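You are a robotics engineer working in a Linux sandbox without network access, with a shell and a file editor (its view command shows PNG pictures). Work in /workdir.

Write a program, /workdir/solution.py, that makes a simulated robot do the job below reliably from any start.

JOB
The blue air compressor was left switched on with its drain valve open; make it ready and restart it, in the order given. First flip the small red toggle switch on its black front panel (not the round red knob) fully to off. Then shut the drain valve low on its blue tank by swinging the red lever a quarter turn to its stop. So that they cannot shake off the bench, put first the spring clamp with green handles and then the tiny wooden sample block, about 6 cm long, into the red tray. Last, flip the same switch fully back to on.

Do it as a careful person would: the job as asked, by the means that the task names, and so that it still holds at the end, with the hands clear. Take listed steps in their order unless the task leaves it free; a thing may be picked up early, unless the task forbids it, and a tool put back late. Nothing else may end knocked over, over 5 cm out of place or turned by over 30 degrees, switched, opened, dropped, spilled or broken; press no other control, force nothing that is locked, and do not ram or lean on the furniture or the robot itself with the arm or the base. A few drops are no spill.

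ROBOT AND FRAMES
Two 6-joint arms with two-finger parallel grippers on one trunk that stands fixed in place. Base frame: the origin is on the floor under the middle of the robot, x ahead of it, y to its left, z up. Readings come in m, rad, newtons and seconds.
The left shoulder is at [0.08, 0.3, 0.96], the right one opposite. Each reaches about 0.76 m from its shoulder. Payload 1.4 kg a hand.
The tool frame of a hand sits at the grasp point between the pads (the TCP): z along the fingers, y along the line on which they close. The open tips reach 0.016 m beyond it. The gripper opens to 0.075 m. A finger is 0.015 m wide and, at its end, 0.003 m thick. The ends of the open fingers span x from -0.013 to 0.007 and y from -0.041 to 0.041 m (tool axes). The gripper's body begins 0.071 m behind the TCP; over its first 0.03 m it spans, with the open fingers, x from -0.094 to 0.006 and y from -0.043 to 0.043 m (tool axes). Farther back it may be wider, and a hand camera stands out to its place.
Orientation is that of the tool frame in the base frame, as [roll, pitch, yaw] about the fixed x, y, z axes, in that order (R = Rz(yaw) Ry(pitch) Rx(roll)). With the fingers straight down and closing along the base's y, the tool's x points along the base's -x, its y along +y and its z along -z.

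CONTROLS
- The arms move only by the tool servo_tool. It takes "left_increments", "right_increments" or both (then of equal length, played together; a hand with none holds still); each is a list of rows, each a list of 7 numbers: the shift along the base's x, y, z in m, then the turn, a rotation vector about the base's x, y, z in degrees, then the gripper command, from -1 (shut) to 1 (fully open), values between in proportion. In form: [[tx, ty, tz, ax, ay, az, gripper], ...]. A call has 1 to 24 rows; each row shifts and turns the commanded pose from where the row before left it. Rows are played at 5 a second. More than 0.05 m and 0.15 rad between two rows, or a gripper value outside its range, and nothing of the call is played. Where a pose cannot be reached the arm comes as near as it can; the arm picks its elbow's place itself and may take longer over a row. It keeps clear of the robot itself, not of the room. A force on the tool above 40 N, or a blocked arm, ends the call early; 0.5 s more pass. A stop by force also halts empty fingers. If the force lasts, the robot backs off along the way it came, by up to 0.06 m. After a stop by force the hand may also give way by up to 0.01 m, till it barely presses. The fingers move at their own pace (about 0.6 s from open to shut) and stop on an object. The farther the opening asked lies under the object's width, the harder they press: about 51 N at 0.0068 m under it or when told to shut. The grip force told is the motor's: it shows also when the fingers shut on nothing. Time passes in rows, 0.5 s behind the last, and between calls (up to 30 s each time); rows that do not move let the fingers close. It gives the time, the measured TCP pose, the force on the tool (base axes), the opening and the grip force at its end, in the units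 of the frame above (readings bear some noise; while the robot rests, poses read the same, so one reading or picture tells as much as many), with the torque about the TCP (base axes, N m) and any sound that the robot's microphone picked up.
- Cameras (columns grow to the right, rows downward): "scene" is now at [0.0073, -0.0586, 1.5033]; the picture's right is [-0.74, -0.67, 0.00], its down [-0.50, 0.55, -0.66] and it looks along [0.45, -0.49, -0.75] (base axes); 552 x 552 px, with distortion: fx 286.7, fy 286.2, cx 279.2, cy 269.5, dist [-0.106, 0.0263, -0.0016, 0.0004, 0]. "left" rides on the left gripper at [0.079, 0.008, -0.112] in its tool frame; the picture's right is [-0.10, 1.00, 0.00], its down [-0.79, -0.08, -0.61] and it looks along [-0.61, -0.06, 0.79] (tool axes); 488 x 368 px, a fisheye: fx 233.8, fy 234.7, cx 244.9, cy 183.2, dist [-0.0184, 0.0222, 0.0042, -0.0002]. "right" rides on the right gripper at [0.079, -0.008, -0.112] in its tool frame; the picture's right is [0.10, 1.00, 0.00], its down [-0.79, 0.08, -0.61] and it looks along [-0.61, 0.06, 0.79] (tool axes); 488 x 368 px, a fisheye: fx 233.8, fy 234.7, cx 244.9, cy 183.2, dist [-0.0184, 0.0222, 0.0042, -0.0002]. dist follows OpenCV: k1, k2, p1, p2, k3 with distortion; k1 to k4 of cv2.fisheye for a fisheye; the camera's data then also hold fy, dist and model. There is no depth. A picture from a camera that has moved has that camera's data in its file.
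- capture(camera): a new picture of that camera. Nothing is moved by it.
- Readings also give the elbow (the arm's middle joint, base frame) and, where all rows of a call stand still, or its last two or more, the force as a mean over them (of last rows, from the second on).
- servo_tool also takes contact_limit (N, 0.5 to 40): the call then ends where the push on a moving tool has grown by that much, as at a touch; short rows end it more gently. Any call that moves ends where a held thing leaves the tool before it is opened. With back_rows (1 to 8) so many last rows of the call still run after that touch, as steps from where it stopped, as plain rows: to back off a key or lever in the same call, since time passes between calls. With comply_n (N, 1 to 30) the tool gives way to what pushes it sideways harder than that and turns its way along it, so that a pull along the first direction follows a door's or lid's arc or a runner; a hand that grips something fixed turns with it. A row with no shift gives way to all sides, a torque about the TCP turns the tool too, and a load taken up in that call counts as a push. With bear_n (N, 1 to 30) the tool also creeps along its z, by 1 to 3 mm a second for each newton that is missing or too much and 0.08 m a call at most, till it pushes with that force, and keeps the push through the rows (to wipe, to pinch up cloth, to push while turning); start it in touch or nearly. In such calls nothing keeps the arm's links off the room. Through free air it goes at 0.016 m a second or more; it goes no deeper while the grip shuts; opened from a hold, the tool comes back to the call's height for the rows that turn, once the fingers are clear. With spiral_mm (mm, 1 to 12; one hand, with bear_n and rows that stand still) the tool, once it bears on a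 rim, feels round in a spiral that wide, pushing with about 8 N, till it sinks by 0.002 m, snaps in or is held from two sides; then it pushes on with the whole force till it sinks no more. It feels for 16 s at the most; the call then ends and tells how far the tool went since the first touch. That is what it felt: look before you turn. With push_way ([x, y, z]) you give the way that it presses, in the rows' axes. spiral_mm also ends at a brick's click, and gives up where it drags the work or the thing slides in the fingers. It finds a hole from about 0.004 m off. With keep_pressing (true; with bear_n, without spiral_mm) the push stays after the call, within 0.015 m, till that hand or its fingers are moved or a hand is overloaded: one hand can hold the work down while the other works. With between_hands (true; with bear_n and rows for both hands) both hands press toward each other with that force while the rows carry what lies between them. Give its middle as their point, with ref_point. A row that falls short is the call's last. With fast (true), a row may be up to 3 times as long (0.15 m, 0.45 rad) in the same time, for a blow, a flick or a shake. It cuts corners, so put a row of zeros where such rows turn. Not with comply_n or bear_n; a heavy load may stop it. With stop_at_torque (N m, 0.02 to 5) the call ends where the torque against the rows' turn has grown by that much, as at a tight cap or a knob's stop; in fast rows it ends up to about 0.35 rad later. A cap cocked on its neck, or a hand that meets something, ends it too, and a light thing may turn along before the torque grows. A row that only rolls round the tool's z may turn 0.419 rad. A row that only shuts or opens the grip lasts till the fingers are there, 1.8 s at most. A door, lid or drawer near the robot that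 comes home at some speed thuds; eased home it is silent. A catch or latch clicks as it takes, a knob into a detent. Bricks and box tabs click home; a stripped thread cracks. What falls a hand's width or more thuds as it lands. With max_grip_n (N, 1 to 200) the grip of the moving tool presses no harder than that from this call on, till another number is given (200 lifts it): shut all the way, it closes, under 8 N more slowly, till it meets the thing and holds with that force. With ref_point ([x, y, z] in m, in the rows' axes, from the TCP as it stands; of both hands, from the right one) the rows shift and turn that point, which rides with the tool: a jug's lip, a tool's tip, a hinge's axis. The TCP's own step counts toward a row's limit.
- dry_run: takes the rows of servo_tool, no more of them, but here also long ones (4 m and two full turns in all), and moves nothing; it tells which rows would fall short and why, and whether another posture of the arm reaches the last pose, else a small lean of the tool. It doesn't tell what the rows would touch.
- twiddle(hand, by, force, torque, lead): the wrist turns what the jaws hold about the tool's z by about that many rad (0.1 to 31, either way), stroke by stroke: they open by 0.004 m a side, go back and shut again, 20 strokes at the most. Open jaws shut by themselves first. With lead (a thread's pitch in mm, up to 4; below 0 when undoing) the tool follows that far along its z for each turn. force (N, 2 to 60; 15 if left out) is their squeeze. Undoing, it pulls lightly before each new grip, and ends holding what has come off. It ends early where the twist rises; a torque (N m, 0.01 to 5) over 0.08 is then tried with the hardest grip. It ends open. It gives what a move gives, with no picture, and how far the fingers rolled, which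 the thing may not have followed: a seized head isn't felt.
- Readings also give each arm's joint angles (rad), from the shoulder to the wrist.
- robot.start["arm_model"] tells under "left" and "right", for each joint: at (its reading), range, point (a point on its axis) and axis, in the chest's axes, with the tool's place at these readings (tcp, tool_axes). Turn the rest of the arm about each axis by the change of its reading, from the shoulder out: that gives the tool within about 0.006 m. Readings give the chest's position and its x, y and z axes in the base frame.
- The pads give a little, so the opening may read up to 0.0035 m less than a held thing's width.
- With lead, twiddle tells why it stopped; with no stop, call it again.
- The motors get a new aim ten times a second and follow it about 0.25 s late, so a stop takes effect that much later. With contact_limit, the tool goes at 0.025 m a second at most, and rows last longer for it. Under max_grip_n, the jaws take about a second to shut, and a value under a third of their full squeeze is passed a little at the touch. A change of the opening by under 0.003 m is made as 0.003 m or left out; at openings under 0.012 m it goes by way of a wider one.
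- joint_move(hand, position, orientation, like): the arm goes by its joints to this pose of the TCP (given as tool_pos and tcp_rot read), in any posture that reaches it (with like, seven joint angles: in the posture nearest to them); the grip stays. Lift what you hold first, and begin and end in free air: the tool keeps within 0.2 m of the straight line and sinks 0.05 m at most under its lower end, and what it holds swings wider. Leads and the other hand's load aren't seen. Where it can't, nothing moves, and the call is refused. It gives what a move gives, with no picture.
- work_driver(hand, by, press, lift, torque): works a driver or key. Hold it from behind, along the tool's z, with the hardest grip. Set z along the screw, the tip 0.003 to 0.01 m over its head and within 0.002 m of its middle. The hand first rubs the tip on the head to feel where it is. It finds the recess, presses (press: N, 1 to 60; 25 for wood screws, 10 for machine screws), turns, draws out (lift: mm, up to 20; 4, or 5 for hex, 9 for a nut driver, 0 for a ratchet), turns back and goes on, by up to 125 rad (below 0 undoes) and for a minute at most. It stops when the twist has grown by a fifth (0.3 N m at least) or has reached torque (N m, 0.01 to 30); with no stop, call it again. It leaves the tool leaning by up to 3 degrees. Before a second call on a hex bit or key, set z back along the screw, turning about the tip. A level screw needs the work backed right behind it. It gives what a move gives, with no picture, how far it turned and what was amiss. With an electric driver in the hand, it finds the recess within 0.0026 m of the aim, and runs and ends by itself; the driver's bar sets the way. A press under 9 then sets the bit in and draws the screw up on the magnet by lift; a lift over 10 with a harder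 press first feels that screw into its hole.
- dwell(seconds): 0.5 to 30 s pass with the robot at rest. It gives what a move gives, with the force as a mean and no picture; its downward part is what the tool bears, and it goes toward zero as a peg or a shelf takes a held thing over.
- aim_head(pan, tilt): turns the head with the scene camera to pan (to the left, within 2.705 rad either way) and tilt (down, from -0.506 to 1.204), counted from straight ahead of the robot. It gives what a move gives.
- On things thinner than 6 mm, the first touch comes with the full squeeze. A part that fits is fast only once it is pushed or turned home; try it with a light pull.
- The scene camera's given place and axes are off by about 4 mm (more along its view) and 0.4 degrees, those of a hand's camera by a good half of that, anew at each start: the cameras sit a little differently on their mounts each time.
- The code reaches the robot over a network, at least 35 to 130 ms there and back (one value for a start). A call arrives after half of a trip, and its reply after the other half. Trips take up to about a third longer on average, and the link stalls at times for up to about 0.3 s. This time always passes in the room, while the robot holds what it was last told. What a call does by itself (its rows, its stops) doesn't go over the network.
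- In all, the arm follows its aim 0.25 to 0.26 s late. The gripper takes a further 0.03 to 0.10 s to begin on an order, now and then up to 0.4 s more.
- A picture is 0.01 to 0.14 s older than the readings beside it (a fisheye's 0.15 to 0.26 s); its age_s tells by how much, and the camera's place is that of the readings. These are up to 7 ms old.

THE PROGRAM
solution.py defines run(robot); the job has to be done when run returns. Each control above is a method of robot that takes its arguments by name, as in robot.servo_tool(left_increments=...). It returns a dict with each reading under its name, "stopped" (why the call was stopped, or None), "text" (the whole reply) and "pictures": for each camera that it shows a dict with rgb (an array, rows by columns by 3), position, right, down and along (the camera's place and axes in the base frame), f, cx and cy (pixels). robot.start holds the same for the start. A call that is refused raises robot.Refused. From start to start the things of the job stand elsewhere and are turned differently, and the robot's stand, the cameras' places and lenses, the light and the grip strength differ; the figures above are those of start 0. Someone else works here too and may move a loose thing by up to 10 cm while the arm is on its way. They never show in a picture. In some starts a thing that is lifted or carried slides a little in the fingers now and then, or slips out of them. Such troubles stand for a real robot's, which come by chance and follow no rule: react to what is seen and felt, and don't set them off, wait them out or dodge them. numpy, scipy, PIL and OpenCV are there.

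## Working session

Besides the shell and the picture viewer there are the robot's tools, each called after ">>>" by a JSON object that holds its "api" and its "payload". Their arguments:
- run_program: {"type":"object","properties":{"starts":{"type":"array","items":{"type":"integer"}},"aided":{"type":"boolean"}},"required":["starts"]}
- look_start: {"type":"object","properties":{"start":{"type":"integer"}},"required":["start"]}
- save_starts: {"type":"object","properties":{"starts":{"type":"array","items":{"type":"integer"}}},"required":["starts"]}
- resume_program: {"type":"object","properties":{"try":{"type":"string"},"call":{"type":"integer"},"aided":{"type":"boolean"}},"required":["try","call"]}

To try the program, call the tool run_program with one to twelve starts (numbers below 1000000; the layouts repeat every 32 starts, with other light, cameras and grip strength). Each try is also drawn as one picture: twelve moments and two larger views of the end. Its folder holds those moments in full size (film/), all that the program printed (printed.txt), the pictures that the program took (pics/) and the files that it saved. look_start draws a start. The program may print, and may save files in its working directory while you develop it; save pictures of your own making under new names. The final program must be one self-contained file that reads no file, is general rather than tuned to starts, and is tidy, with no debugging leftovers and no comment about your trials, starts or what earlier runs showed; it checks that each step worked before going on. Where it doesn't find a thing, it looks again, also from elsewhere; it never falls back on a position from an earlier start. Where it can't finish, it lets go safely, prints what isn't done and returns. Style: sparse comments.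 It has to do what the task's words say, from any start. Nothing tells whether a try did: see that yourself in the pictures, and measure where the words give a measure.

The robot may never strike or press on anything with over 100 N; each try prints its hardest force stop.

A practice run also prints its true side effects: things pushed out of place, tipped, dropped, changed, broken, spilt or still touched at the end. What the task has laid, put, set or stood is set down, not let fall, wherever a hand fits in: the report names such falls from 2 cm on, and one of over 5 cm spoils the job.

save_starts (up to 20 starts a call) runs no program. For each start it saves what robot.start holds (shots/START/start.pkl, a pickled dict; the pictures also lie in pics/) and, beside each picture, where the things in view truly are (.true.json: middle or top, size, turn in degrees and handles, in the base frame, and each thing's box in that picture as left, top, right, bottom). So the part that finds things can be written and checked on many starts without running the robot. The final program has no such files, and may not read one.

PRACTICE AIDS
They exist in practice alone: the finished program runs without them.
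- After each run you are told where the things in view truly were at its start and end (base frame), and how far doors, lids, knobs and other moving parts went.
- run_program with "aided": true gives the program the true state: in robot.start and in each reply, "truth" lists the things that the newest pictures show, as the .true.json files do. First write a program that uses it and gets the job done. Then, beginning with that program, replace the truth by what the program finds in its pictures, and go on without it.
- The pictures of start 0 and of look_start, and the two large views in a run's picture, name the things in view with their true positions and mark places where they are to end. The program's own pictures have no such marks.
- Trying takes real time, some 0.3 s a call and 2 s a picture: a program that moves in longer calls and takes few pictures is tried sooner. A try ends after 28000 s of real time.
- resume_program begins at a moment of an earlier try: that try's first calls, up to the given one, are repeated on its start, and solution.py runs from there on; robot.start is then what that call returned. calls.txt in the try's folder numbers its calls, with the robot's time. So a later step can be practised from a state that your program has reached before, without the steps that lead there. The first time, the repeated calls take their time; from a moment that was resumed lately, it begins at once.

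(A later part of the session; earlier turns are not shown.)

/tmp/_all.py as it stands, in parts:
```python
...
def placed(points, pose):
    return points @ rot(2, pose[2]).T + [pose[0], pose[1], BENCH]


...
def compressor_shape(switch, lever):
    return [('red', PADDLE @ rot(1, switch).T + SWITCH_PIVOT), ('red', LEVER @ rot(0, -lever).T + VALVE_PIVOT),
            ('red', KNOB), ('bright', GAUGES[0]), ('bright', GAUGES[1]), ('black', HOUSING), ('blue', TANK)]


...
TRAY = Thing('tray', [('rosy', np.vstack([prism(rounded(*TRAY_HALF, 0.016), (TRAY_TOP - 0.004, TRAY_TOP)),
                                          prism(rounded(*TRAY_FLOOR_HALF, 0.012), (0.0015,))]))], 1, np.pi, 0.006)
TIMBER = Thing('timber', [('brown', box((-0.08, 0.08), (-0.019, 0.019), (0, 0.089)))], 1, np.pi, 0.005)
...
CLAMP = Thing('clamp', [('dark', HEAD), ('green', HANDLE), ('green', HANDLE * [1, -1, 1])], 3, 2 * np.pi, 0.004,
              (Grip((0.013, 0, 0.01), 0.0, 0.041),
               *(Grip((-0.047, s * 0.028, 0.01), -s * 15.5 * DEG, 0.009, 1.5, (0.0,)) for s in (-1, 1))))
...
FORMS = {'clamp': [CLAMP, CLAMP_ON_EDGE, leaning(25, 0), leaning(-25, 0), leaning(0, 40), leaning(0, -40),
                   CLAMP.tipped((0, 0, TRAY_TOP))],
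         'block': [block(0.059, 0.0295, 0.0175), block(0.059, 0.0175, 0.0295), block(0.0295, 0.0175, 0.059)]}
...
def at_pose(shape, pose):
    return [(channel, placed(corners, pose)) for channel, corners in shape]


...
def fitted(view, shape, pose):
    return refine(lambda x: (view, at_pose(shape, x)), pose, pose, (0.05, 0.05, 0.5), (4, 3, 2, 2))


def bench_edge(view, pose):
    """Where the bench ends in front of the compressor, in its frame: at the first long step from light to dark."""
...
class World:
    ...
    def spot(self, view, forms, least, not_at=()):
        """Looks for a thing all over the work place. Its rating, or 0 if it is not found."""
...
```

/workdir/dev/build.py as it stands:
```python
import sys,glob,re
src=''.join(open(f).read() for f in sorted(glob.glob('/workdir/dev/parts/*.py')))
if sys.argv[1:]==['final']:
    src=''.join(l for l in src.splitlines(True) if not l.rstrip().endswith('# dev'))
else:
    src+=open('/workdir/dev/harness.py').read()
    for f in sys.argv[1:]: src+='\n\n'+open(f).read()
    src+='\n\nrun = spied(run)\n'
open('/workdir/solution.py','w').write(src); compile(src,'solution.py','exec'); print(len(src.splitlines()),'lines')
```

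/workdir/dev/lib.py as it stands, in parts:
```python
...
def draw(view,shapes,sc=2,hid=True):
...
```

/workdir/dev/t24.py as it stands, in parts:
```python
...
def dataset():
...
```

```bash
cd /workdir && cat dev/parts/80_carry* dev/parts/90_run*
```

```text
# Carrying: arm, hold and resting place are chosen together by what they cost in clearance and reach.

RELEASE = 0.014


class Hold(NamedTuple):
    """A hand's pose in the frame of the thing that it takes."""
    p: np.ndarray
    R: np.ndarray
    opening: float

    def at(self, pose, floor=0.0):
        turn = rot(2, pose[..., 2])
        return apply(turn, self.p) + pose * [1, 1, 0] + (BENCH + floor) * UP, turn @ self.R

    def on(self, form):
        tip = form.tip or (0, 0, 0)
        return Hold(tipping(tip) @ self.p + tip[2] * UP, tipping(tip) @ self.R, self.opening)


class Way(NamedTuple):
    """A way to hold a thing, the fingers leaning about the line on which they close. It is set down with a sideways tilt."""
    arm: Arm
    thing: Thing
    grip: Grip
    heading: float
    lean: float
    tilt: float

    def hold(self, margin=RELEASE, tilt=None):
        opening = min(self.grip.width + margin, 0.074)
        R = rot(2, self.heading) @ rot(0, self.tilt if tilt is None else tilt) @ rot(1, self.lean) @ np.diag([-1.0, 1.0, -1.0])
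        p = -R @ [-0.002, 0, 0.008]
        p[2] = -0.007 - (box((-0.01, 0.007), (-opening / 2, opening / 2), TIP[2:]) @ R[2]).min()
        return Hold(p + self.grip.middle, R, opening)

    def fits(self):
        """Whether the hand keeps clear of those parts of the thing that it does not take."""
        def gap(margin, part):
            hold = self.hold(margin, 0.0)
            return clearance(carried(hand_points(hold.opening)[part], hold.p, hold.R), self.thing.shape)
        return gap(0.028, 1) > 0.008 and gap(0.028, 0) > 0.003 and gap(0.004, 0) > -0.002

    def strain(self, world, hold, poses, floor=0.0, leeway=0.0):
        """How awkward it is to come down on the thing at these poses."""
        q, spare = self.arm.solve(*hold.at(poses, floor))
        cost, fine = np.full(len(q), np.inf), spare > 0.04
        if fine.any():
            column = self.arm.raised(q[fine, None], np.array([0, 0.025, 0.06, HOVER]))
            fingers, rest, height = np.min(self.arm.gaps(column, hold.opening, world.poses, [self.thing.name]), -1)
            fingers, rest = fingers + leeway, rest + leeway
            cost[fine] = np.where((fingers > 0.001) & (rest > 0.005) & (height > 0.012), 0, np.inf)
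            cost[fine] += 3 * short(fingers, 0.015) + 3 * short(rest, 0.028) + 8 * short(rest, 0.017)
            cost[fine] += short(height, 0.04) + short(spare[fine], 0.25)
        return cost

    def joints(self, world, hold, pose, height=0.0):
        return self.arm.raised(self.arm.solve(*hold.at(pose, world.floor(pose)))[0], height)

    def holding(self):
        return self.arm.width > 0.003 and abs(self.arm.width + 0.002 - self.grip.width) < 0.008

    def dislike(self):
        """Upright fingers are best, and a camera low over the bench sees little."""
        hold = self.hold()
        camera = hold.p + hold.R @ self.arm.camera.p
        return self.grip.dislike + self.lean ** 2 + 3 * abs(self.tilt) + 6 * short(camera[2], 0.09)

    def pick(self, world):
        """The cost and the hold for taking the thing where it lies; after setbacks, less clearance will do."""
        pose, leeway, options = world.poses[self.thing.name], 0.002 * min(world.setbacks, 4), []
        for margin, tilt in itertools.product((0.028, 0.016), [tilt for tilt in self.grip.tilts if tilt * self.tilt >= 0]):
            hold = self.hold(margin, tilt).on(world.forms[self.thing.name])
            away = np.abs(self.joints(world, hold, pose, HOVER) - self.arm.q).max()
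            cost = 3 * abs(tilt) + self.dislike() + 2 * short(hold.opening - self.grip.width, 0.028) + 0.25 * min(away, 0.8)
            options.append((cost + self.strain(world, hold, pose[None], world.floor(pose), leeway)[0], hold))
        return min(options, key=lambda option: option[0])

    def landings(self, world, poses, costs):
        """The most promising of these resting places, no two nearly the same, with their full costs."""
        hold = self.hold()
        p, R = hold.at(poses)
        spare = self.arm.solve(p, R)[1]
        fine = np.flatnonzero((spare > 0.04) & np.isfinite(costs))
        gap = distance(carried(np.vstack(hand_points(hold.opening))[::3], p[fine], R[fine]), world.poses,
                       [self.thing.name, 'compressor']).min(1)
        guess = (costs + short(spare, 0.25))[fine] + 4 * short(gap, 0.02)
        order = fine[distinct(poses[fine], np.where(gap > 0, guess, np.inf), 60)]
        return poses[order], costs[order] + self.strain(world, hold, poses[order])


def distinct(poses, costs, count):
    """Indices of the cheapest poses, of those that are nearly the same only one."""
    order = np.argsort(costs)[:np.isfinite(costs).sum()]
    first = np.unique(np.round(poses[order] / [0.02, 0.02, 0.6]), axis=0, return_index=True)[1]
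    return order[np.sort(first)[:count]]


def ways(world, thing):
    options = [Way(arm, thing, grip, grip.heading + flip, lean * DEG, 0.0)
               for arm, grip, flip, lean in itertools.product(world.arms, thing.grips, (0, np.pi), range(-48, 49, 8))]
    return [way._replace(tilt=tilt) for way in options if way.fits() for tilt in (way.grip.tilts if thing is CLAMP else [0.0])]


def footprints(world, thing, places, step):
    """Poses of a thing at these places, how far each is from other things, and the points that it covers."""
    tray = world.poses['tray']
    poses = np.array([(*place, tray[2] + yaw) for place in places for yaw in np.arange(0, 2 * np.pi, step)])
    corners = np.unique(np.vstack([np.vstack([c, (c + c.mean(0)) / 2]) for _, c in thing.shape]) * [1, 1, 0], axis=0)
    points = carried(corners + (BENCH + 0.01) * UP, poses * [1, 1, 0], rot(2, poses[:, 2]))
    return poses, distance(points, world.poses, [thing.name]).min(1), points


def tightness(gap):
    return 8 * short(gap, 0.022) + 10 * short(gap, 0.012)


def tray_places(world, thing):
    tray = world.poses['tray']
    poses, gap, points = footprints(world, thing, grid(0.1, 0.0075) @ rot(2, tray[2])[:2, :2].T + tray[:2], 15 * DEG)
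    keep = world.in_tray(points).all(1) & (gap > 0.003)
    poses, costs = poses[keep], tightness(gap[keep])
    if thing.name == 'clamp':  # it has to leave room for the block
        following = world.forms.get('block', FORMS['block'][0])
        free, wanted, worth = tray_places(world, following), [], []
        for way in ways(world, following._replace(grips=following.grips[:2])):
            places, prices = way.landings(world, *free)
            wanted.append(places * [1, 1, 0] + np.outer(places[:, 2] % np.pi, UP))
            worth.append(prices + (min(way.pick(world)[0], 2.5) if 'block' in world.poses else 0))
        wanted, worth = np.vstack(wanted), np.concatenate(worth)
        best = distinct(wanted, worth, 400)
        points = carried(lattice(following.shape[0][1] * [1, 1, 0.5]) + BENCH * UP, wanted[best] * [1, 1, 0], rot(2, wanted[best, 2]))
        costs += [np.min(worth[best] + tightness(distance(points, {'clamp': pose}).min(1)), initial=15) for pose in poses]
    return poses, costs


def plan_carry(world, name, may_relay):
    """The way to hold a thing, and a place on the bench if it first has to be put nearer."""
    thing = world.forms[name].level()
    free, options = tray_places(world, thing), ways(world, thing)
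    taking = np.array([way.pick(world)[0] for way in options])
    laying = np.array([way.landings(world, *free)[1].min(initial=np.inf) for way in options])
    if laying.min() == np.inf and name == 'block' and 'clamp' in world.poses:
        return plan_carry(world, 'clamp', False)  # to make room
    k = (taking + laying).argmin()
    best = taking[k] + laying[k], k, None
    if may_relay and best[0] > laying.min() + 3:
        area = placed(box(np.arange(-0.36, -0.17, 0.02), np.arange(-0.17, 0.08, 0.024), (0,)), world.poses['compressor'])
        poses, gap, points = footprints(world, thing, area[:, :2], 20 * DEG)
        gap = np.minimum(gap, world.from_edge(points).min(1) - 0.01)
        keep = (gap > 0.025) & ~world.in_tray(points).any(1)
        poses = poses[keep]
        rest = laying + [way.dislike() for way in options]
        onward = np.min([options[j].strain(world, options[j].hold(0.028, 0.0), poses) + rest[j]
                         for j in rest.argsort()[:12]], 0) + short(gap[keep], 0.05) + 2
        for k in taking.argsort()[:12]:
            places, costs = options[k].landings(world, poses, onward)
            if taking[k] + costs.min(initial=np.inf) < best[0]:
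                best = taking[k] + costs.min(), k, places[costs.argmin()]
    cost, k, relay = best
    if cost == np.inf:
        world.confirm(name)
        raise Trouble('the %s is out of reach' % name)
    trace('carry', name, options[k].arm.side, 'cost %.2f pick %.2f lay %.2f (best %.2f) lean %.0f tilt %.0f width %.3f ' % (cost, taking[k], laying[k], laying.min(), options[k].lean / DEG, options[k].tilt / DEG, options[k].grip.width), 'RELAY' * (relay is not None))  # dev
    return options[k], relay


def differs(a, b):
    return np.hypot(*(a - b)[:2]) > 0.015 or abs(wrap(a[2] - b[2])) > 0.15


def take(world, way):
    """Comes down on a thing, looking at it from two heights, and lifts it. False if it has to be planned anew."""
    arm, name = way.arm, way.thing.name
    world.employ(arm)
    limit, near, misses = way.pick(world)[0] + 1.5 + world.setbacks, False, 0
    for _ in range(7):
        (cost, hold), form, before = way.pick(world), world.forms[name], world.poses[name]
        if cost > limit or form.level() is not way.thing:
            return False
        arm.set_grip(hold.opening)
        if near:
            arm.travel(way.joints(world, hold, before, 0.04), world.poses, within=0.004)
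        else:
            arm.travel(arm.vantage(way.joints(world, hold, before), at_pose(form.shape, before), world.poses), world.poses)
        seen = world.look_down(arm, world.looks_of(name), before)
        if not seen and not near:
            world.confirm(name)
            return False
        misses, same = misses + (not seen), not differs(before, world.poses[name])
        if near and same and (seen or misses > 1):
            break
        near = seen and same
    else:
        return False
    (cost, hold), form = way.pick(world), world.forms[name]
    if cost > limit or form.level() is not way.thing:
        return False
    pose = world.poses.pop(name)
    world.handled.add(name)
    world.laid.discard(name)
    arm.set_grip(hold.opening)
    arm.go(way.joints(world, hold, pose, 0.025), within=0.002)
    if descend(arm, way.joints(world, hold, pose), 0.012):
        arm.go(way.joints(world, hold, pose), step=0.012, within=0.002)
        arm.open_to(0.0, max_grip_n=200)
    trace('gripped', name, arm.width, np.round((arm.pose()[0] - hold.at(pose)[0]) * 1000), arm.force)  # dev
    if not way.holding():
        arm.open_to(hold.opening)
        arm.go(arm.raised(arm.q, HOVER))
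        return False
    arm.load, arm.origin = [(corners - hold.p) @ hold.R for _, corners in form.shape], arm.q
    arm.go(arm.raised(arm.q, HOVER), step=0.02)
    trace('lifted', name, arm.width)  # dev
    return way.holding()


def descend(arm, q, slack):
    """Lowers a hand gently. False if it comes to rest on something on the way."""
    return arm.go(q, step=0.015) and arm.pose()[0][2] < arm.chain.fk(q)[0][2] + slack


def berth(world, way, like=None):
    """The best pose in the tray for the held thing: of equal ones that most like a former choice, and none that failed."""
    poses, costs = way.landings(world, *tray_places(world, way.thing))
    if costs.min(initial=np.inf) == np.inf:
        raise Trouble('no room for the %s in the tray' % way.thing.name)

    def apart(pose):
        return np.linalg.norm((poses - pose)[:, :2], axis=1) + 0.1 * np.abs(wrap(poses[:, 2] - pose[2]))
    costs += sum(5 * short(apart(pose), 0.05) for pose in world.failed[way.thing.name])
    costs += 0 if like is None else 3 * apart(like)
    trace('berth', np.round(poses[costs.argmin()] - world.poses['tray'], 3), '%.2f' % costs.min())  # dev
    return poses[costs.argmin()]


def approach(world, way):
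    """Brings the held thing over the tray, and settles on a pose there by a look from the hand."""
    arm, pose = way.arm, berth(world, way)
    for _ in range(3):
        tray, before = world.poses['tray'], pose
        arm.travel(arm.vantage(way.joints(world, way.hold(), pose), at_pose(TRAY.shape, tray), world.poses), world.poses)
        seen = world.look_down(arm, [TRAY], tray)
        if not seen and not world.spot(world.overview(tray[:2]), [TRAY], 0.6):
            raise Trouble('the tray is not where it was')
        if way.thing.name == 'block' and 'clamp' in world.poses:
            world.look_down(arm, [world.forms['clamp']], world.poses['clamp'], 0.03)
        pose = berth(world, way, pose)
        if seen and not differs(tray, world.poses['tray']) and abs(wrap(pose[2] - before[2])) < 0.6:
            break
    return pose


def lay(world, way, relay):
    """Sets the held thing down in the tray or at the relay place, and looks where it has come to lie."""
    arm, hold, name = way.arm, way.hold(), way.thing.name
    pose = approach(world, way) if relay is None else relay
    arm.travel(way.joints(world, hold, pose, 0.08), world.poses, within=0.003)
    if not way.holding():
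        raise Trouble('the %s slipped' % name)
    above, down = (way.joints(world, hold, pose, height) for height in (0.025, -0.005))
    slack = min(0.018 + 0.004 * len(world.failed[name]), 0.03)
    if not (descend(arm, above, slack) and arm.go(above, within=0.003) and descend(arm, down, slack + 0.005)):
        trace('NOT DOWN', np.round((arm.pose()[0] - hold.at(pose, world.floor(pose))[0]) * 1000), arm.force)  # dev
        arm.go(arm.raised(arm.q, 0.06), step=0.02)
        world.failed[name].append(pose)
        raise Trouble('the %s did not get down' % name)
    trace('down', arm.width, np.round((arm.pose()[0] - hold.at(pose, world.floor(pose))[0]) * 1000), arm.force)  # dev
    arm.open_to(hold.opening)
    arm.load, down = [], arm.q
    world.laid.add(name)
    world.forms[name] = way.thing
    arm.go(arm.raised(down, 0.08), step=0.02)
    arm.travel(arm.vantage(down, at_pose(way.thing.shape, pose), world.poses), world.poses)
    if not world.look_down(arm, world.looks_of(name), pose):
        world.look_over(name, pose)
    if world.forms[name].tip:
        world.failed[name].append(pose)


def let_go(world):
    """Whatever still hangs in a hand is set down where it was taken."""
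    for arm in world.arms:
        if arm.load and arm.width > 0.003:
            arm.travel(arm.raised(arm.origin, HOVER), world.poses)
            arm.go(arm.raised(arm.origin, 0.025), arm.origin, step=0.015, within=0.003)
            arm.open_to(min(arm.width + RELEASE, 0.075))
            arm.go(arm.raised(arm.q, HOVER))
        arm.load = []


def locate(world, name):
    """Finds a thing with the head camera, else with the hand cameras from all over the work place."""
    world.employ(None)
    world.poses.pop(name, None)
    for turn in (0.0, 0.35, -0.35):
        world.employ(None)
        view = world.overview(rot(2, turn)[:2, :2] @ world.centre)
        world.get_bearings(view)
        for other in FORMS.keys() - {name}:
            world.spot(view, world.looks_of(other), 0.8)
        if world.spot(view, world.looks_of(name), min(0.62 + 0.06 * len(world.refuted), 0.8), world.refuted):
            if not world.in_tray(world.poses[name]) or world.confirm(name):
                return
    places = list(placed(box((-0.32, -0.16), (0.0, -0.19, 0.19), (0,)), world.poses['compressor']))
    places.insert(0 if name in world.handled else len(places), world.poses['tray'])
    if not any(world.look_over(name, np.r_[place[:2], 0.0]) for place in places):
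        world.handled.add(name)
        raise Trouble('the %s was not found' % name)


def stowed(world, name):
    """Whether a thing has been set down in the tray, not fallen into it, and lies there without leaning."""
    if name not in world.poses:
        locate(world, name)
    corners = placed(world.forms[name].corners(), world.poses[name])
    if world.mended[name] > 5:  # it cannot be taken up again, and has to stay as it is
        return world.in_tray(corners.mean(0))
    return name in world.laid and not world.forms[name].tip and world.in_tray(corners, 0.01).all()


def put_in_tray(world, *names):
    """Sees to it that these things lie in the tray, one after the other."""
    world.refuted, relays = [], 0
    locate(world, names[-1])
    for _ in range(14):
        name = next((name for name in names if not stowed(world, name)), None)
        if name is None:
            return
        world.mended[name] += world.in_tray(world.poses[name])
        try:
            way, relay = plan_carry(world, name, relays < 2)
            if take(world, way):
                lay(world, way, relay)
                relays, world.setbacks = relays + (relay is not None), 0
                continue
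        except Trouble as trouble:
            print('Trying again:', trouble)
        world.setbacks += 1
        let_go(world)
    raise Trouble('the %s did not get into the tray' % names[-1])


def run(robot):
    world = World(robot)
    steps = [('switch off', set_control, SWITCH, -SWITCH_THROW), ('drain valve shut', set_control, VALVE, 0.0),
             ('clamp into the tray', put_in_tray, 'clamp'), ('block into the tray', put_in_tray, 'clamp', 'block'),
             ('switch on', set_control, SWITCH, SWITCH_THROW)]
    world.wake()
    for _ in range(4):
        try:
            let_go(world)
            world.survey()
            while steps:
                label, action, *arguments = steps[0]
                action(world, *arguments)
                print('Done:', label)
                steps.pop(0)
            break
        except (Trouble, robot.Refused) as trouble:
            print('Trouble:', trouble)
    try:
        let_go(world)
        world.employ(None)
    except (Trouble, robot.Refused) as trouble:
        print('Trouble:', trouble)
    if steps:
        print('Not done:', ', '.join(step[0] for step in steps))
```

```bash
cd /workdir && cat dev/harness.py dev/tr.sh; cat dev/t29.py dev/t33.py; cat dev/t36.py
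```

```text
import pickle, time
np.set_printoptions(precision=3, suppress=True, linewidth=170)
VERBOSE = 1
LIMIT = [420]
STATE = {'truth': {}, 't': 0.0, 'n': 0, 'pic': 0, 'log': []}


def trace(*a, level=1):
    line = '[%3d %5.1f] ' % (STATE['n'], STATE['t']) + ' '.join(str(x) for x in a)
    with open('trace.txt', 'a') as f:
        f.write(line + '\n')
    if level <= VERBOSE - 1:
        print(line)


def true_poses(T):
    o = {}
    if 'tank drain valve' in T:
        v = T['tank drain valve']; yaw = np.arctan2(-v['axis'][1], -v['axis'][0]); o['compressor'] = np.r_[np.array(v['pivot'][:2]) + rot(2, yaw)[:2, :2] @ [0.005, 0.06], yaw]
    for k, n in (('tray', 'reject tray'), ('block', 'oak sample'), ('timber', 'newel block')):
        if n in T: o[k] = np.r_[T[n]['centre'][:2], T[n]['yaw'] * DEG]
    if 'spring clamp' in T:
        t = T['spring clamp']; y = t['yaw'] * DEG; o['clamp'] = np.r_[np.array(t['centre'][:2]) - rot(2, y)[:2, :2] @ [-0.0129, 0.0218], y]
    return o


def versus(name, pose):
    T = true_poses(STATE['truth'])
    if name not in T or pose is None: return np.round(pose, 3) if pose is not None else ''
    d = pose - T[name]
    return 'off %.0f %.0f %.0f' % (d[0] * 1000, d[1] * 1000, wrap(d[2], 2 * np.pi if name == 'clamp' else np.pi) / DEG)


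def now(name):
    return STATE['truth'].get(name, {}).get('now')


def snap(view, shapes, tag):
    im = view.rgb[:, :, ::-1].copy()
    im[view.hidden > 0] = (im[view.hidden > 0] * 0.8 + [30, 0, 30]).astype(np.uint8)
    for sh in shapes:
        o = Outline(view, sh, 3); uv, n = o.drawn(sh, view.project)
        for p in uv[::2]:
            if np.abs(p).max() < 2000: cv2.circle(im, tuple((p * 16).astype(int)), 10, (0, 255, 255), -1, cv2.LINE_AA, 4)
    cv2.imwrite('fit_%03d_%s.jpg' % (STATE['n'], tag), im, [cv2.IMWRITE_JPEG_QUALITY, 92])


class Spy:
    def __init__(self, robot):
        self._r, self.start, self.Refused = robot, robot.start, robot.Refused
        self._see(robot.start)

    def _see(self, r):
        for t in r.get('truth') or []: STATE['truth'][t['name']] = t
        STATE['t'] = r.get('t', STATE['t'])

    def __getattr__(self, name):
        f = getattr(self._r, name)
        def call(**kw):
            if STATE['n'] > LIMIT[0]: raise SystemExit('dev call limit')
            r = f(**kw); STATE['n'] += 1; self._see(r)
            extra = {k: v for k, v in r.items() if not (k.startswith(('left', 'right', 'chest', 'head')) or k in ('t', 'text', 'truth', 'pictures', 'stopped', 'stops so far'))}
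            if extra or r.get('stopped'): trace('   !', name, extra, r.get('stopped'), level=2)
            if name == 'capture': STATE['pic'] = r
            if name == 'dwell': STATE['dwell'] = r
            STATE['log'].append((name, {k: v for k, v in kw.items()}, {k: v for k, v in r.items() if k != 'pictures'}))
            return r
        return call


def spied(run):
    def go(robot):
        try:
            run(Spy(robot))
        finally:
            pickle.dump(STATE['log'], open('log.pkl', 'wb'))
    return go


_look_down = World.look_down


def _recorded(self, arm, forms, near, *a):
    state = dict(poses=dict(self.poses), side=arm.side, error=arm.error.copy(), load=list(arm.load), name=forms[0].name, near=near.copy(), edge=self.edge, angles=self.angles.copy(), forms={k: (v.level() is CLAMP_ON_EDGE, v.tip) for k, v in self.forms.items()}, camera=(arm.camera.p, arm.camera.R))
    out = _look_down(self, arm, forms, near, *a)
    state.update(pic={'pictures': STATE['pic']['pictures']}, dwell={k: v for k, v in STATE['dwell'].items() if k != 'pictures'}, true=true_poses(STATE['truth']), clamp=STATE['truth'].get('spring clamp'))
    pickle.dump(state, open('look_%03d.pkl' % STATE['n'], 'wb'))
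    return out


World.look_down = _recorded
#!/bin/bash
# tr.sh run [from to]: short trace
f=$(ls -d /workdir/runs/$1* | head -1)/trace.txt
if [ -n "$2" ]; then awk -F'[][ ]+' -v a=$2 -v b=$3 '$2>=a && $2<=b' $f | grep -v capture | cut -c1-175
else grep -v ' go \|capture\|travel\|twist' $f | sed 's/ \[ *-\?[0-9]*\.\( \+-\?[0-9]*\.\)\{5\}\] dp/ dp/' | cut -c1-150; fi
from t24 import *
k,n=int(sys.argv[1]),int(sys.argv[2])
for j,(tag,w,v,T) in enumerate(dataset()):
    if j%n!=k or 'compressor' not in T: continue
    if len(sys.argv)>3 and tag not in sys.argv[3].split(','): continue
    t0=time.time(); msg=[]; lib.trace=lambda *x,**k: msg.append(x)
    if tag.isdigit():
        c=find_compressor(v,compressor_shape(*w.angles)); print('comp',tag,'NONE' if c is None else np.round((c-T['compressor'])*[1000,1000,57]), '%.1f'%np.dot(*match(v,at_pose(compressor_shape(*w.angles),fitted(v,compressor_shape(*w.angles),T['compressor'])))))
    w.poses={'compressor':fitted(v,compressor_shape(*w.angles),T['compressor'])}
    w.centre=placed(np.array([-0.26,-0.03,0]),w.poses['compressor'])[:2]; w.edge=bench_edge(v,w.poses['compressor'])
    line='%s edge %.2f'%(tag,w.edge); bad=False
    for forms,least in (([TRAY],.6),([TIMBER],.7),([CLAMP],.62),(FORMS['block'][:1],.62)):
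        th=forms[0]; name=th.name
        if name!='tray' and 'tray' not in w.poses: break
        ok=w.spot(v,forms,least); sight=match(v,at_pose(th.shape,T[name]))[1][:th.known_by].mean() if name in T else -1
        if ok:
            good=name in T and np.hypot(*(w.poses[name]-T[name])[:2])<0.025
            line+=' | %s %s %.2f s%.1f'%(name[:2],'ok' if good else 'FALSE',msg[-1][2][0],sight); bad|=not good
        else: line+=' | %s %s s%.1f'%(name[:2],'MISS' if sight>.7 else 'hid',sight); bad|=sight>.7
    print('*' if bad else ' ',line,'%.0fs'%(time.time()-t0),flush=True)
# runtime panel fit from a cold prior against a careful fit
from ba4 import *
import ba4
data=load('/workdir/runs/01[2-9]*')+load('/workdir/runs/0[2-9]*'); data=data[int(sys.argv[1])::int(sys.argv[2])]
sig=np.r_[[.012]*3,[.06]*3]; rng=np.random.default_rng(0); out=[]; ims=[]
cache=pickle.load(open('/tmp/panel%s.pkl'%sys.argv[1],'rb')) if os.path.exists('/tmp/panel%s.pkl'%sys.argv[1]) else {}
for e in data:
    sh=at_pose(compressor_shape(*e['ang']),e['T'])
    if e['tag'] not in cache:
        x=align(lambda x:views(e,x),np.zeros(6),sig,sh); cache[e['tag']]=refine(lambda x:(views(e,x),sh),x,np.zeros(6),sig,(20,14,10,8,6,4,3,2,2))
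    x=cache[e['tag']]; good=match(views(e,x),sh); pt=(e['p']+x[:3]-[*e['T'][:2],0])@rot(2,e['T'][2])
    class R: start=start(e['start'])
    w=World(R); a=w.arms[e['side']=='right']; a.read,a.width=e['read'],e['width']
    def look():
        def at(err):
            p,Rr=a.chain.fk(a.read+err); return e['cam'].moved(p+Rr@e['cam'].p,Rr@e['cam'].R)
        return at
    a.look=look; w.poses['compressor']=e['T']+rng.normal(size=3)*[.006,.006,.012]; w.angles=np.array(e['ang'])+rng.normal(size=2)*[0,.15]
    read=w.look_at_panel(a); C=w.poses['compressor']; pe=(a.pose()[0]-[*C[:2],0])@rot(2,C[2])
    d=(pe-pt)*1000; da=(w.angles-e['ang'])/DEG; out.append(np.r_[d,da])
    if np.abs(d).max()>3.5 or not read.all() or abs(da[0])>8 or abs(da[1])>2.5:
        print(e['tag'],np.round(d),np.round(da),read,'%.1f'%(good[0]@good[1])); ims.append(draw(look()(a.error),[at_pose(compressor_shape(*w.angles),C)],1,False))
pickle.dump(cache,open('/tmp/panel%s.pkl'%sys.argv[1],'wb'))
out=np.array(out); print(len(out),'mean',out.mean(0),'sd',out.std(0),'max',np.abs(out).max(0))
if ims: tile(ims[:8],4,'/tmp/a%s.png'%sys.argv[1])
# when did things move in a run
import pickle,sys,glob,numpy as np
for d in sorted(glob.glob('/workdir/runs/%s*'%sys.argv[1])):
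    log=pickle.load(open(d+'/log.pkl','rb')); last={}; out=[]
    for n,(name,kw,r) in enumerate(log):
        for t in r.get('truth') or []:
            k=t['name']
            if k in ('reject tray','newel block','brad nailer','tank drain valve'):
                c=np.array(t.get('pivot') if k=='tank drain valve' else t['centre'])
                if k in last and np.abs(c-last[k][1]).max()>0.0015: out.append('%s %d..%d %s'%(k,last[k][0],n+1,np.round((c-last[k][1])*1000)))
                last[k]=(n+1,c)
            if k=='compressor switch':
                if last.get(k)!=t['now']: out.append('sw@%d %s'%(n+1,t['now']))
                last[k]=t['now']
    print(d[14:],'; '.join(out))
```

```bash
cd /workdir/dev && cp -r parts parts_v23 && (timeout 550 python t29.py 0 6 > /tmp/t29a.txt 2>&1 &  timeout 550 python t33.py 0 6 > /tmp/t33a.txt 2>&1; wait); cat /tmp/t29a.txt | tail -50; tail -20 /tmp/t33a.txt
```

```text
comp 0 [19. -6.  1.] 6.5
  0 edge -0.43 | tr hid s0.3 5s
comp 6 [ 5. -6. -1.] 6.3
  6 edge -0.41 | tr ok 0.99 s1.0 | ti hid s0.1 | cl ok 0.90 s1.0 | bl ok 1.00 s1.0 12s
comp 12 [14.  3.  1.] 6.3
  12 edge -0.43 | tr ok 0.99 s0.6 | ti hid s0.5 | cl hid s0.0 | bl hid s-1.0 89s
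comp 18 [-4.  3. -1.] 6.4
  18 edge -0.41 | tr ok 1.00 s1.0 | ti hid s0.0 | cl ok 0.88 s1.0 | bl ok 0.95 s1.0 13s
comp 24 [-1. 10. -0.] 5.8
* 24 edge -0.42 | tr ok 0.94 s0.9 | ti MISS s0.9 | cl ok 0.88 s1.0 | bl ok 0.91 s1.0 12s
comp 30 [ 0.  1. -0.] 6.4
  30 edge -0.42 | tr ok 0.93 s1.0 | ti ok 0.99 s0.7 | cl ok 0.94 s1.0 | bl ok 1.00 s1.0 13s
comp 36 [10. -0.  1.] 5.7
  36 edge -0.43 | tr ok 0.93 s1.0 | ti hid s0.3 | cl ok 0.93 s1.0 | bl ok 0.93 s1.0 12s
comp 42 [ 15. -13.   0.] 5.8
  42 edge -0.43 | tr hid s0.4 3s
comp 48 [11.  2. -0.] 6.4
  48 edge -0.42 | tr ok 0.95 s0.9 | ti ok 0.97 s1.0 | cl ok 0.90 s1.0 | bl ok 0.93 s1.0 12s
comp 54 [-5.  4. -1.] 5.8
* 54 edge -0.41 | tr ok 0.88 s1.0 | ti hid s0.5 | cl ok 0.83 s1.0 | bl FALSE 0.94 s1.0 12s
comp 60 [11.  2. -1.] 6.6
  60 edge -0.42 | tr ok 1.00 s1.0 | ti ok 0.69 s0.5 | cl ok 0.91 s1.0 | bl ok 0.91 s1.0 12s
comp 66 [ 3. -8. -1.] 6.3
  66 edge -0.41 | tr ok 0.90 s1.0 | ti hid s0.5 | cl ok 0.90 s1.0 | bl ok 0.99 s1.0 11s
  012_start9 edge -0.43 | tr ok 1.00 s1.0 | ti ok 0.98 s1.0 | cl ok 0.90 s1.0 | bl ok 0.83 s1.0 12s
  014_start25 edge -0.43 | tr ok 1.00 s1.0 | ti ok 0.84 s1.0 | cl ok 0.92 s1.0 | bl ok 0.94 s1.0 11s
  015_start10 edge -0.42 | tr ok 1.00 s1.0 | ti ok 0.95 s1.0 | cl ok 0.88 s1.0 | bl ok 0.96 s1.0 10s
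  015_start9 edge -0.43 | tr ok 1.00 s1.0 | ti ok 0.97 s1.0 | cl ok 0.91 s1.0 | bl ok 0.83 s1.0 11s
  016_start29 edge -0.43 | tr ok 1.00 s1.0 | ti ok 0.86 s1.0 | cl ok 0.92 s1.0 | bl ok 0.97 s1.0 11s
  020_start14 edge -0.42 | tr ok 1.00 s1.0 | ti ok 0.96 s1.0 | cl ok 0.89 s1.0 | bl ok 0.86 s1.0 11s
  022_start0 edge -0.43 | tr ok 1.00 s1.0 | ti ok 0.76 s1.0 | cl ok 0.85 s1.0 | bl ok 1.00 s1.0 11s
  022_start6 edge -0.42 | tr ok 1.00 s1.0 | ti ok 0.98 s1.0 | cl ok 0.89 s1.0 | bl ok 1.00 s1.0 10s
  023_start37 edge -0.41 | tr ok 1.00 s1.0 | ti ok 0.90 s1.0 | cl ok 0.91 s1.0 | bl ok 0.97 s1.0 11sbash:  9984 Killed                     timeout 550 python t33.py 0 6 > /tmp/t33a.txt 2>&1
```

```bash
cd /workdir/dev && cat t24.py | head -60; sed -n 1,30p ba4.py; ls /workdir/runs | wc -l; du -sh /workdir/runs; free -m
```

```text
from lib import *
import lib
lib.VERB=0
def dataset():
    for i in range(72):
        class R: start=start(i)
        w=World(R); v=w.eye
        for a in w.arms: v=a.hidden_in(v)
        yield str(i),w,v,true_poses(truth(i))
    for d in sorted(glob.glob('/workdir/runs/01[2-9]_*')+glob.glob('/workdir/runs/0[2-9]*')):
        log=pickle.load(open(d+'/log.pkl','rb')); caps=[n for n,(name,kw,r) in enumerate(log) if name=='capture' and kw['camera']=='scene']
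        pics=sorted(glob.glob(d+'/pics/*_scene.png'))[1:]
        for n,f in list(zip(caps,pics))[1:2]:
            class R: start=start(int(d.split('start')[1])%32)
            w=World(R); v=View(loadpic(f[:-4]))
            for a in w.arms: a.note(log[n-1][2]); v=a.hidden_in(v)
            T=true_poses(truth(int(d.split('start')[1])%32)); T.update(true_poses(log[n][2].get('truth') or []))
            yield d[14:],w,v,T
if __name__=='__main__':
  name=sys.argv[1]; th={'timber':TIMBER,'tray':TRAY}.get(name) or FORMS[name][0]
  for P in eval(sys.argv[2]):
    for k,x in P.items(): lib.P[k]=x
    out=[]; ids=[]
    for tag,w,v,T in dataset():
        if not {name,'compressor','tray'}<=set(T): continue
        w.poses={k:T[k] for k in T if k!=name and k!='block'}; w.forms={k:x for k,x in dict(tray=TRAY,timber=TIMBER,clamp=CLAMP).items() if k in T}
        for k,x in w.forms.items():
            if k in w.poses and k!='timber': w.poses[k]=fitted(v,x.shape,T[k])
        w.centre=placed(np.array([-0.26,-0.03,0]),w.poses['compressor'])[:2]
        if match(v,at_pose(th.shape,T[name]))[1][:1 if name=='block' else 3].min()<0.8: continue
        part=v.without(w.others(name),1); tr,fa=0,0
        for pose in candidates(part,th,w.centre,0.36,0.12):
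            pose=fitted(part,th.shape,pose); s=rating(part,th,pose); s-=max(np.hypot(*(pose[:2]-w.centre))-0.2,0)
            if np.hypot(*(pose-T[name])[:2])<0.025 and abs(wrap(pose[2]-T[name][2],th.period))<0.3: tr=max(tr,s)
            elif np.hypot(*(pose-T[name])[:2])>0.03: fa=max(fa,s)
        out.append((tr,fa)); ids.append(tag)
    o=np.array(out); print(name,P,'n',len(o),'true mean %.2f'%o[:,0].mean(),'low',[(ids[k],round(float(o[k,0]),2)) for k in np.argsort(o[:,0])[:5]],'false high',np.round(np.sort(o[:,1])[::-1][:6],2),'wrong',[i for i,x in zip(ids,o) if x[0]<=x[1]],flush=True)
# calibrate the compressor model on the hand pictures of the panel
from t13 import *
lib.VERB=0
P=dict(hx0=.006,hx1=.144,hy=.123,hz0=.155,hz1=.283,tx=.079,tz=.091,tr=.0606,th=.1187,tc=.0525,gx=-.0112,gy=.06,gz=.2402,gr=.0203,kr=.019,kd=-.006,kf=-.02,kw=.002,kl=.0187,
       p0=-.025,p1=-.0035,pw=.0068,pt=.0035,lt=.0039,l0=-.0432,l1=.0048,lw=.0062,vx=-.008,ch=.005)
names=list(P); g0=np.array(list(P.values()))
def shape(g,sw,lv):
    p=type('p',(),dict(zip(names,g)))
    paddle=box((p.p0,p.p1),(-p.pw,p.pw),(-p.pt,p.pt))@rot(1,sw).T+SWITCH_PIVOT
    lever=box((-p.lt,p.lt),(p.l0,p.l1),(-p.lw,p.lw))@rot(0,-lv).T+[p.vx,-.06,.052]
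    knob=np.vstack([ring(0,0,.178,p.kr),ring(p.kd,0,.178,p.kr),box((p.kf,0),(-p.kw,p.kw),(-p.kl,p.kl))@rot(0,45*DEG).T+[0,0,.178]])
    hz,hh=(p.hz0+p.hz1)/2,(p.hz1-p.hz0)/2
    housing=np.array([(x,y,z+hz) for x,c in ((p.hx0,p.ch),(p.hx0+p.ch,0),(p.hx1,0)) for y,z in rounded(p.hy-c,hh-c,0.012-c)])
    tank=np.array([(p.tx+p.tr*np.cos(b)*np.cos(a),s*(p.th+p.tc*np.sin(b)),p.tz+p.tr*np.cos(b)*np.sin(a)) for s in (-1,1) for b in np.linspace(0,1.45,7) for a in np.arange(32)*np.pi/16])
    return [('red',paddle),('red',lever),('red',knob),('bright',ring(p.gx,-p.gy,p.gz,p.gr)),('bright',ring(p.gx,p.gy,p.gz,p.gr)),('black',housing),('blue',tank)]
def load(pattern):
  data=[]
  for d in sorted(glob.glob(pattern)):
    if not os.path.exists(d+'/log.pkl'): continue
    log=pickle.load(open(d+'/log.pkl','rb')); n0=int(d.split('start')[1])
    class R: start=start(n0%32 if n0>71 else n0)
    w=World(R); TT={}
    caps=[n for n,(name,kw,r) in enumerate(log) if name=='capture']; pics=sorted(glob.glob(d+'/pics/*.png'))[3:]
    for n,f in zip(caps,pics):
        side=log[n][1]['camera']
        for t in log[n][2].get('truth') or []: TT[t['name']]=t
        if not os.path.exists(d+'/fit_%03d_panel.jpg'%(n+1)): continue
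        a=w.arms[side=='right']; a.note(log[n-1][2]); pic=loadpic(f[:-4]); v0=View(pic); p,Rr=a.chain.fk(a.read)
        r,g_,b=np.moveaxis(cv2.GaussianBlur(pic['rgb'].astype(np.float32),(0,0),.7),-1,0)
        v0.maps['black']=-np.log(np.maximum(r,b)+15)/.3
68
1.5G	/workdir/runs
               total        used        free      shared  buff/cache   available
Mem:            3984         328        3442          13         439        3656
Swap:              0           0           0
```

```bash
cd /workdir/dev && cat > /tmp/v54.py <<'E'
import sys; sys.path.insert(0,'/workdir/dev')
from t24 import *
for tag,w,v,T in dataset():
    if tag!='54': continue
    w.poses={'compressor':fitted(v,compressor_shape(*w.angles),T['compressor'])}
    w.centre=placed(np.array([-0.26,-0.03,0]),w.poses['compressor'])[:2]; w.edge=bench_edge(v,w.poses['compressor'])
    lib.trace=lambda *x,**k: print(x)
    for forms,least in (([TRAY],.6),([TIMBER],.7),([CLAMP],.62),(FORMS['block'][:1],.62)): w.spot(v,forms,least)
    print(T, w.poses)
    im=draw(v,[at_pose(w.forms[n].shape,w.poses[n]) for n in w.forms],2,False)
    cv2.imwrite('/tmp/a.png',im)
    break
E
python /tmp/v54.py
```

```text
('spot', 'tray', array([0.88, 0.  , 0.  , 0.  ]), '')
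('spot', 'timber', array([0., 0., 0., 0.]), '')
('spot', 'clamp', array([0.83, 0.81, 0.  , 0.  ]), '')
('spot', 'block', array([0.94, 0.9 , 0.89, 0.85]), '')
{'compressor': array([ 0.745,  0.12 , -0.   ]), 'tray': array([ 0.558, -0.095,  1.571]), 'block': array([ 0.411,  0.042, -0.332]), 'timber': array([ 0.53 ,  0.35 , -0.175]), 'clamp': array([0.495, 0.177, 1.222])} {'compressor': array([ 0.74 ,  0.124, -0.022]), 'tray': array([ 0.553, -0.089,  1.565]), 'clamp': array([0.489, 0.175, 1.245]), 'block': array([0.573, 0.361, 0.551])}
```

View /tmp/a.png

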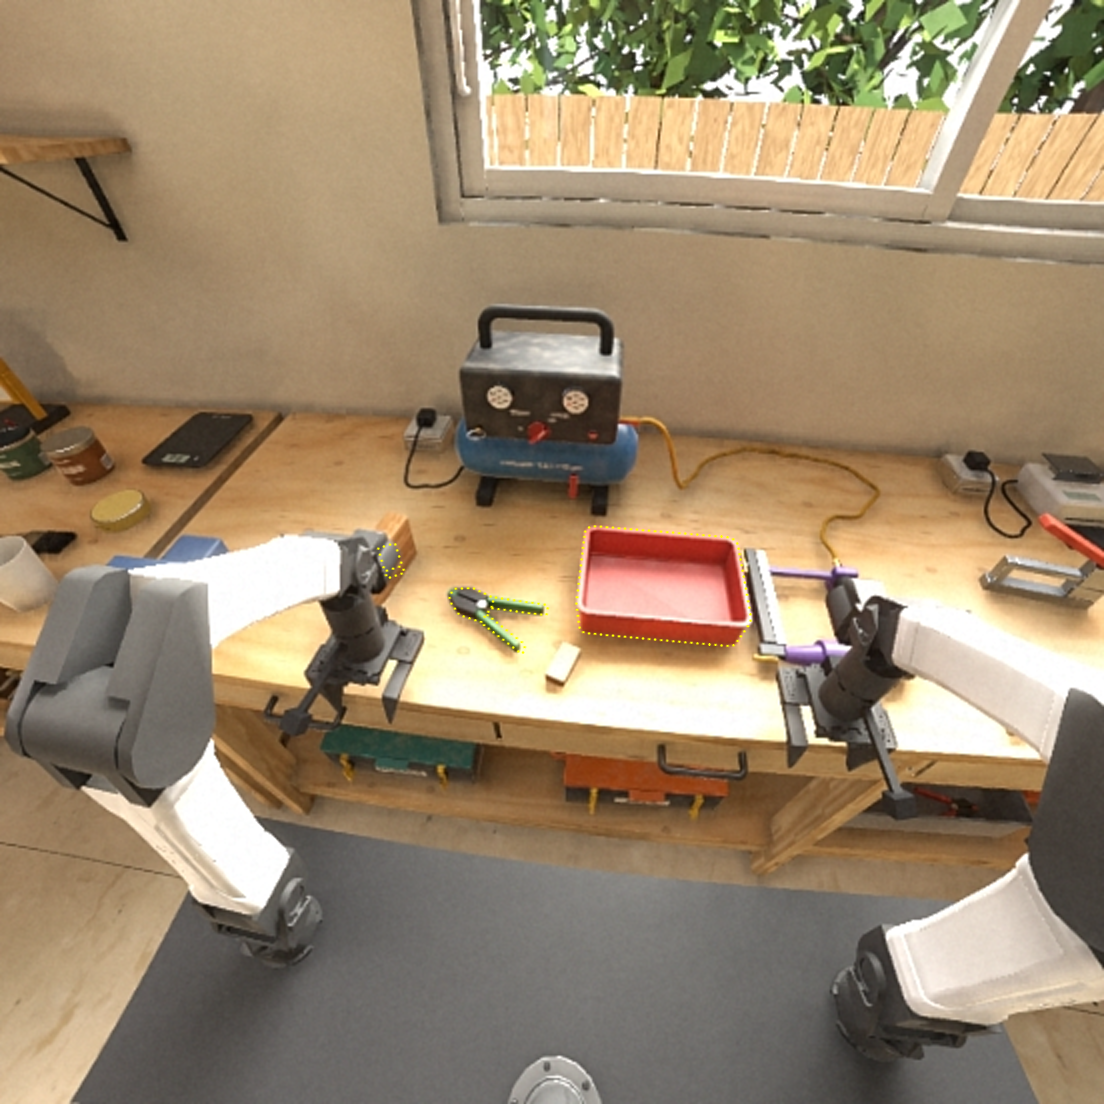

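```bash
cd /workdir/dev && sed -i "s#^data=load.*#data=load(sys.argv[3]); data=data[int(sys.argv[1])::int(sys.argv[2])]#" t33.py && rm -f /tmp/panel*.pkl && (timeout 500 python t33.py 0 2 '/workdir/runs/023*' > /tmp/t33a.txt 2>&1 &  timeout 500 python t33.py 1 2 '/workdir/runs/015*' > /tmp/t33b.txt 2>&1; wait); tail /tmp/t33a.txt /tmp/t33b.txt; cd /workdir; python dev/build.py
```

```text
==> /tmp/t33a.txt <==
023_start2:86 [-0.  1. -2.] [-2. -3.] [ True  True] 5.6
023_start26:35 [-1. -1. -1.] [-4. -3.] [ True  True] 4.2
47 mean [ 0.196  0.041 -0.605 -0.674 -1.082] sd [0.606 0.589 0.772 2.826 0.936] max [1.758 1.248 2.316 6.002 3.255]

==> /tmp/t33b.txt <==
015_start10:12 [-1. -1. -1.] [ 3. -3.] [ True  True] 4.7
015_start10:30 [-0. -1. -2.] [-4. -4.] [ True  True] 4.1
015_start26:36 [-1. -1. -1.] [-2. -3.] [ True  True] 4.2
51 mean [ 0.346  0.05  -0.594 -1.28  -0.847] sd [0.846 0.746 0.79  3.106 1.132] max [2.939 2.538 2.067 6.704 4.266]
1713 lines
```

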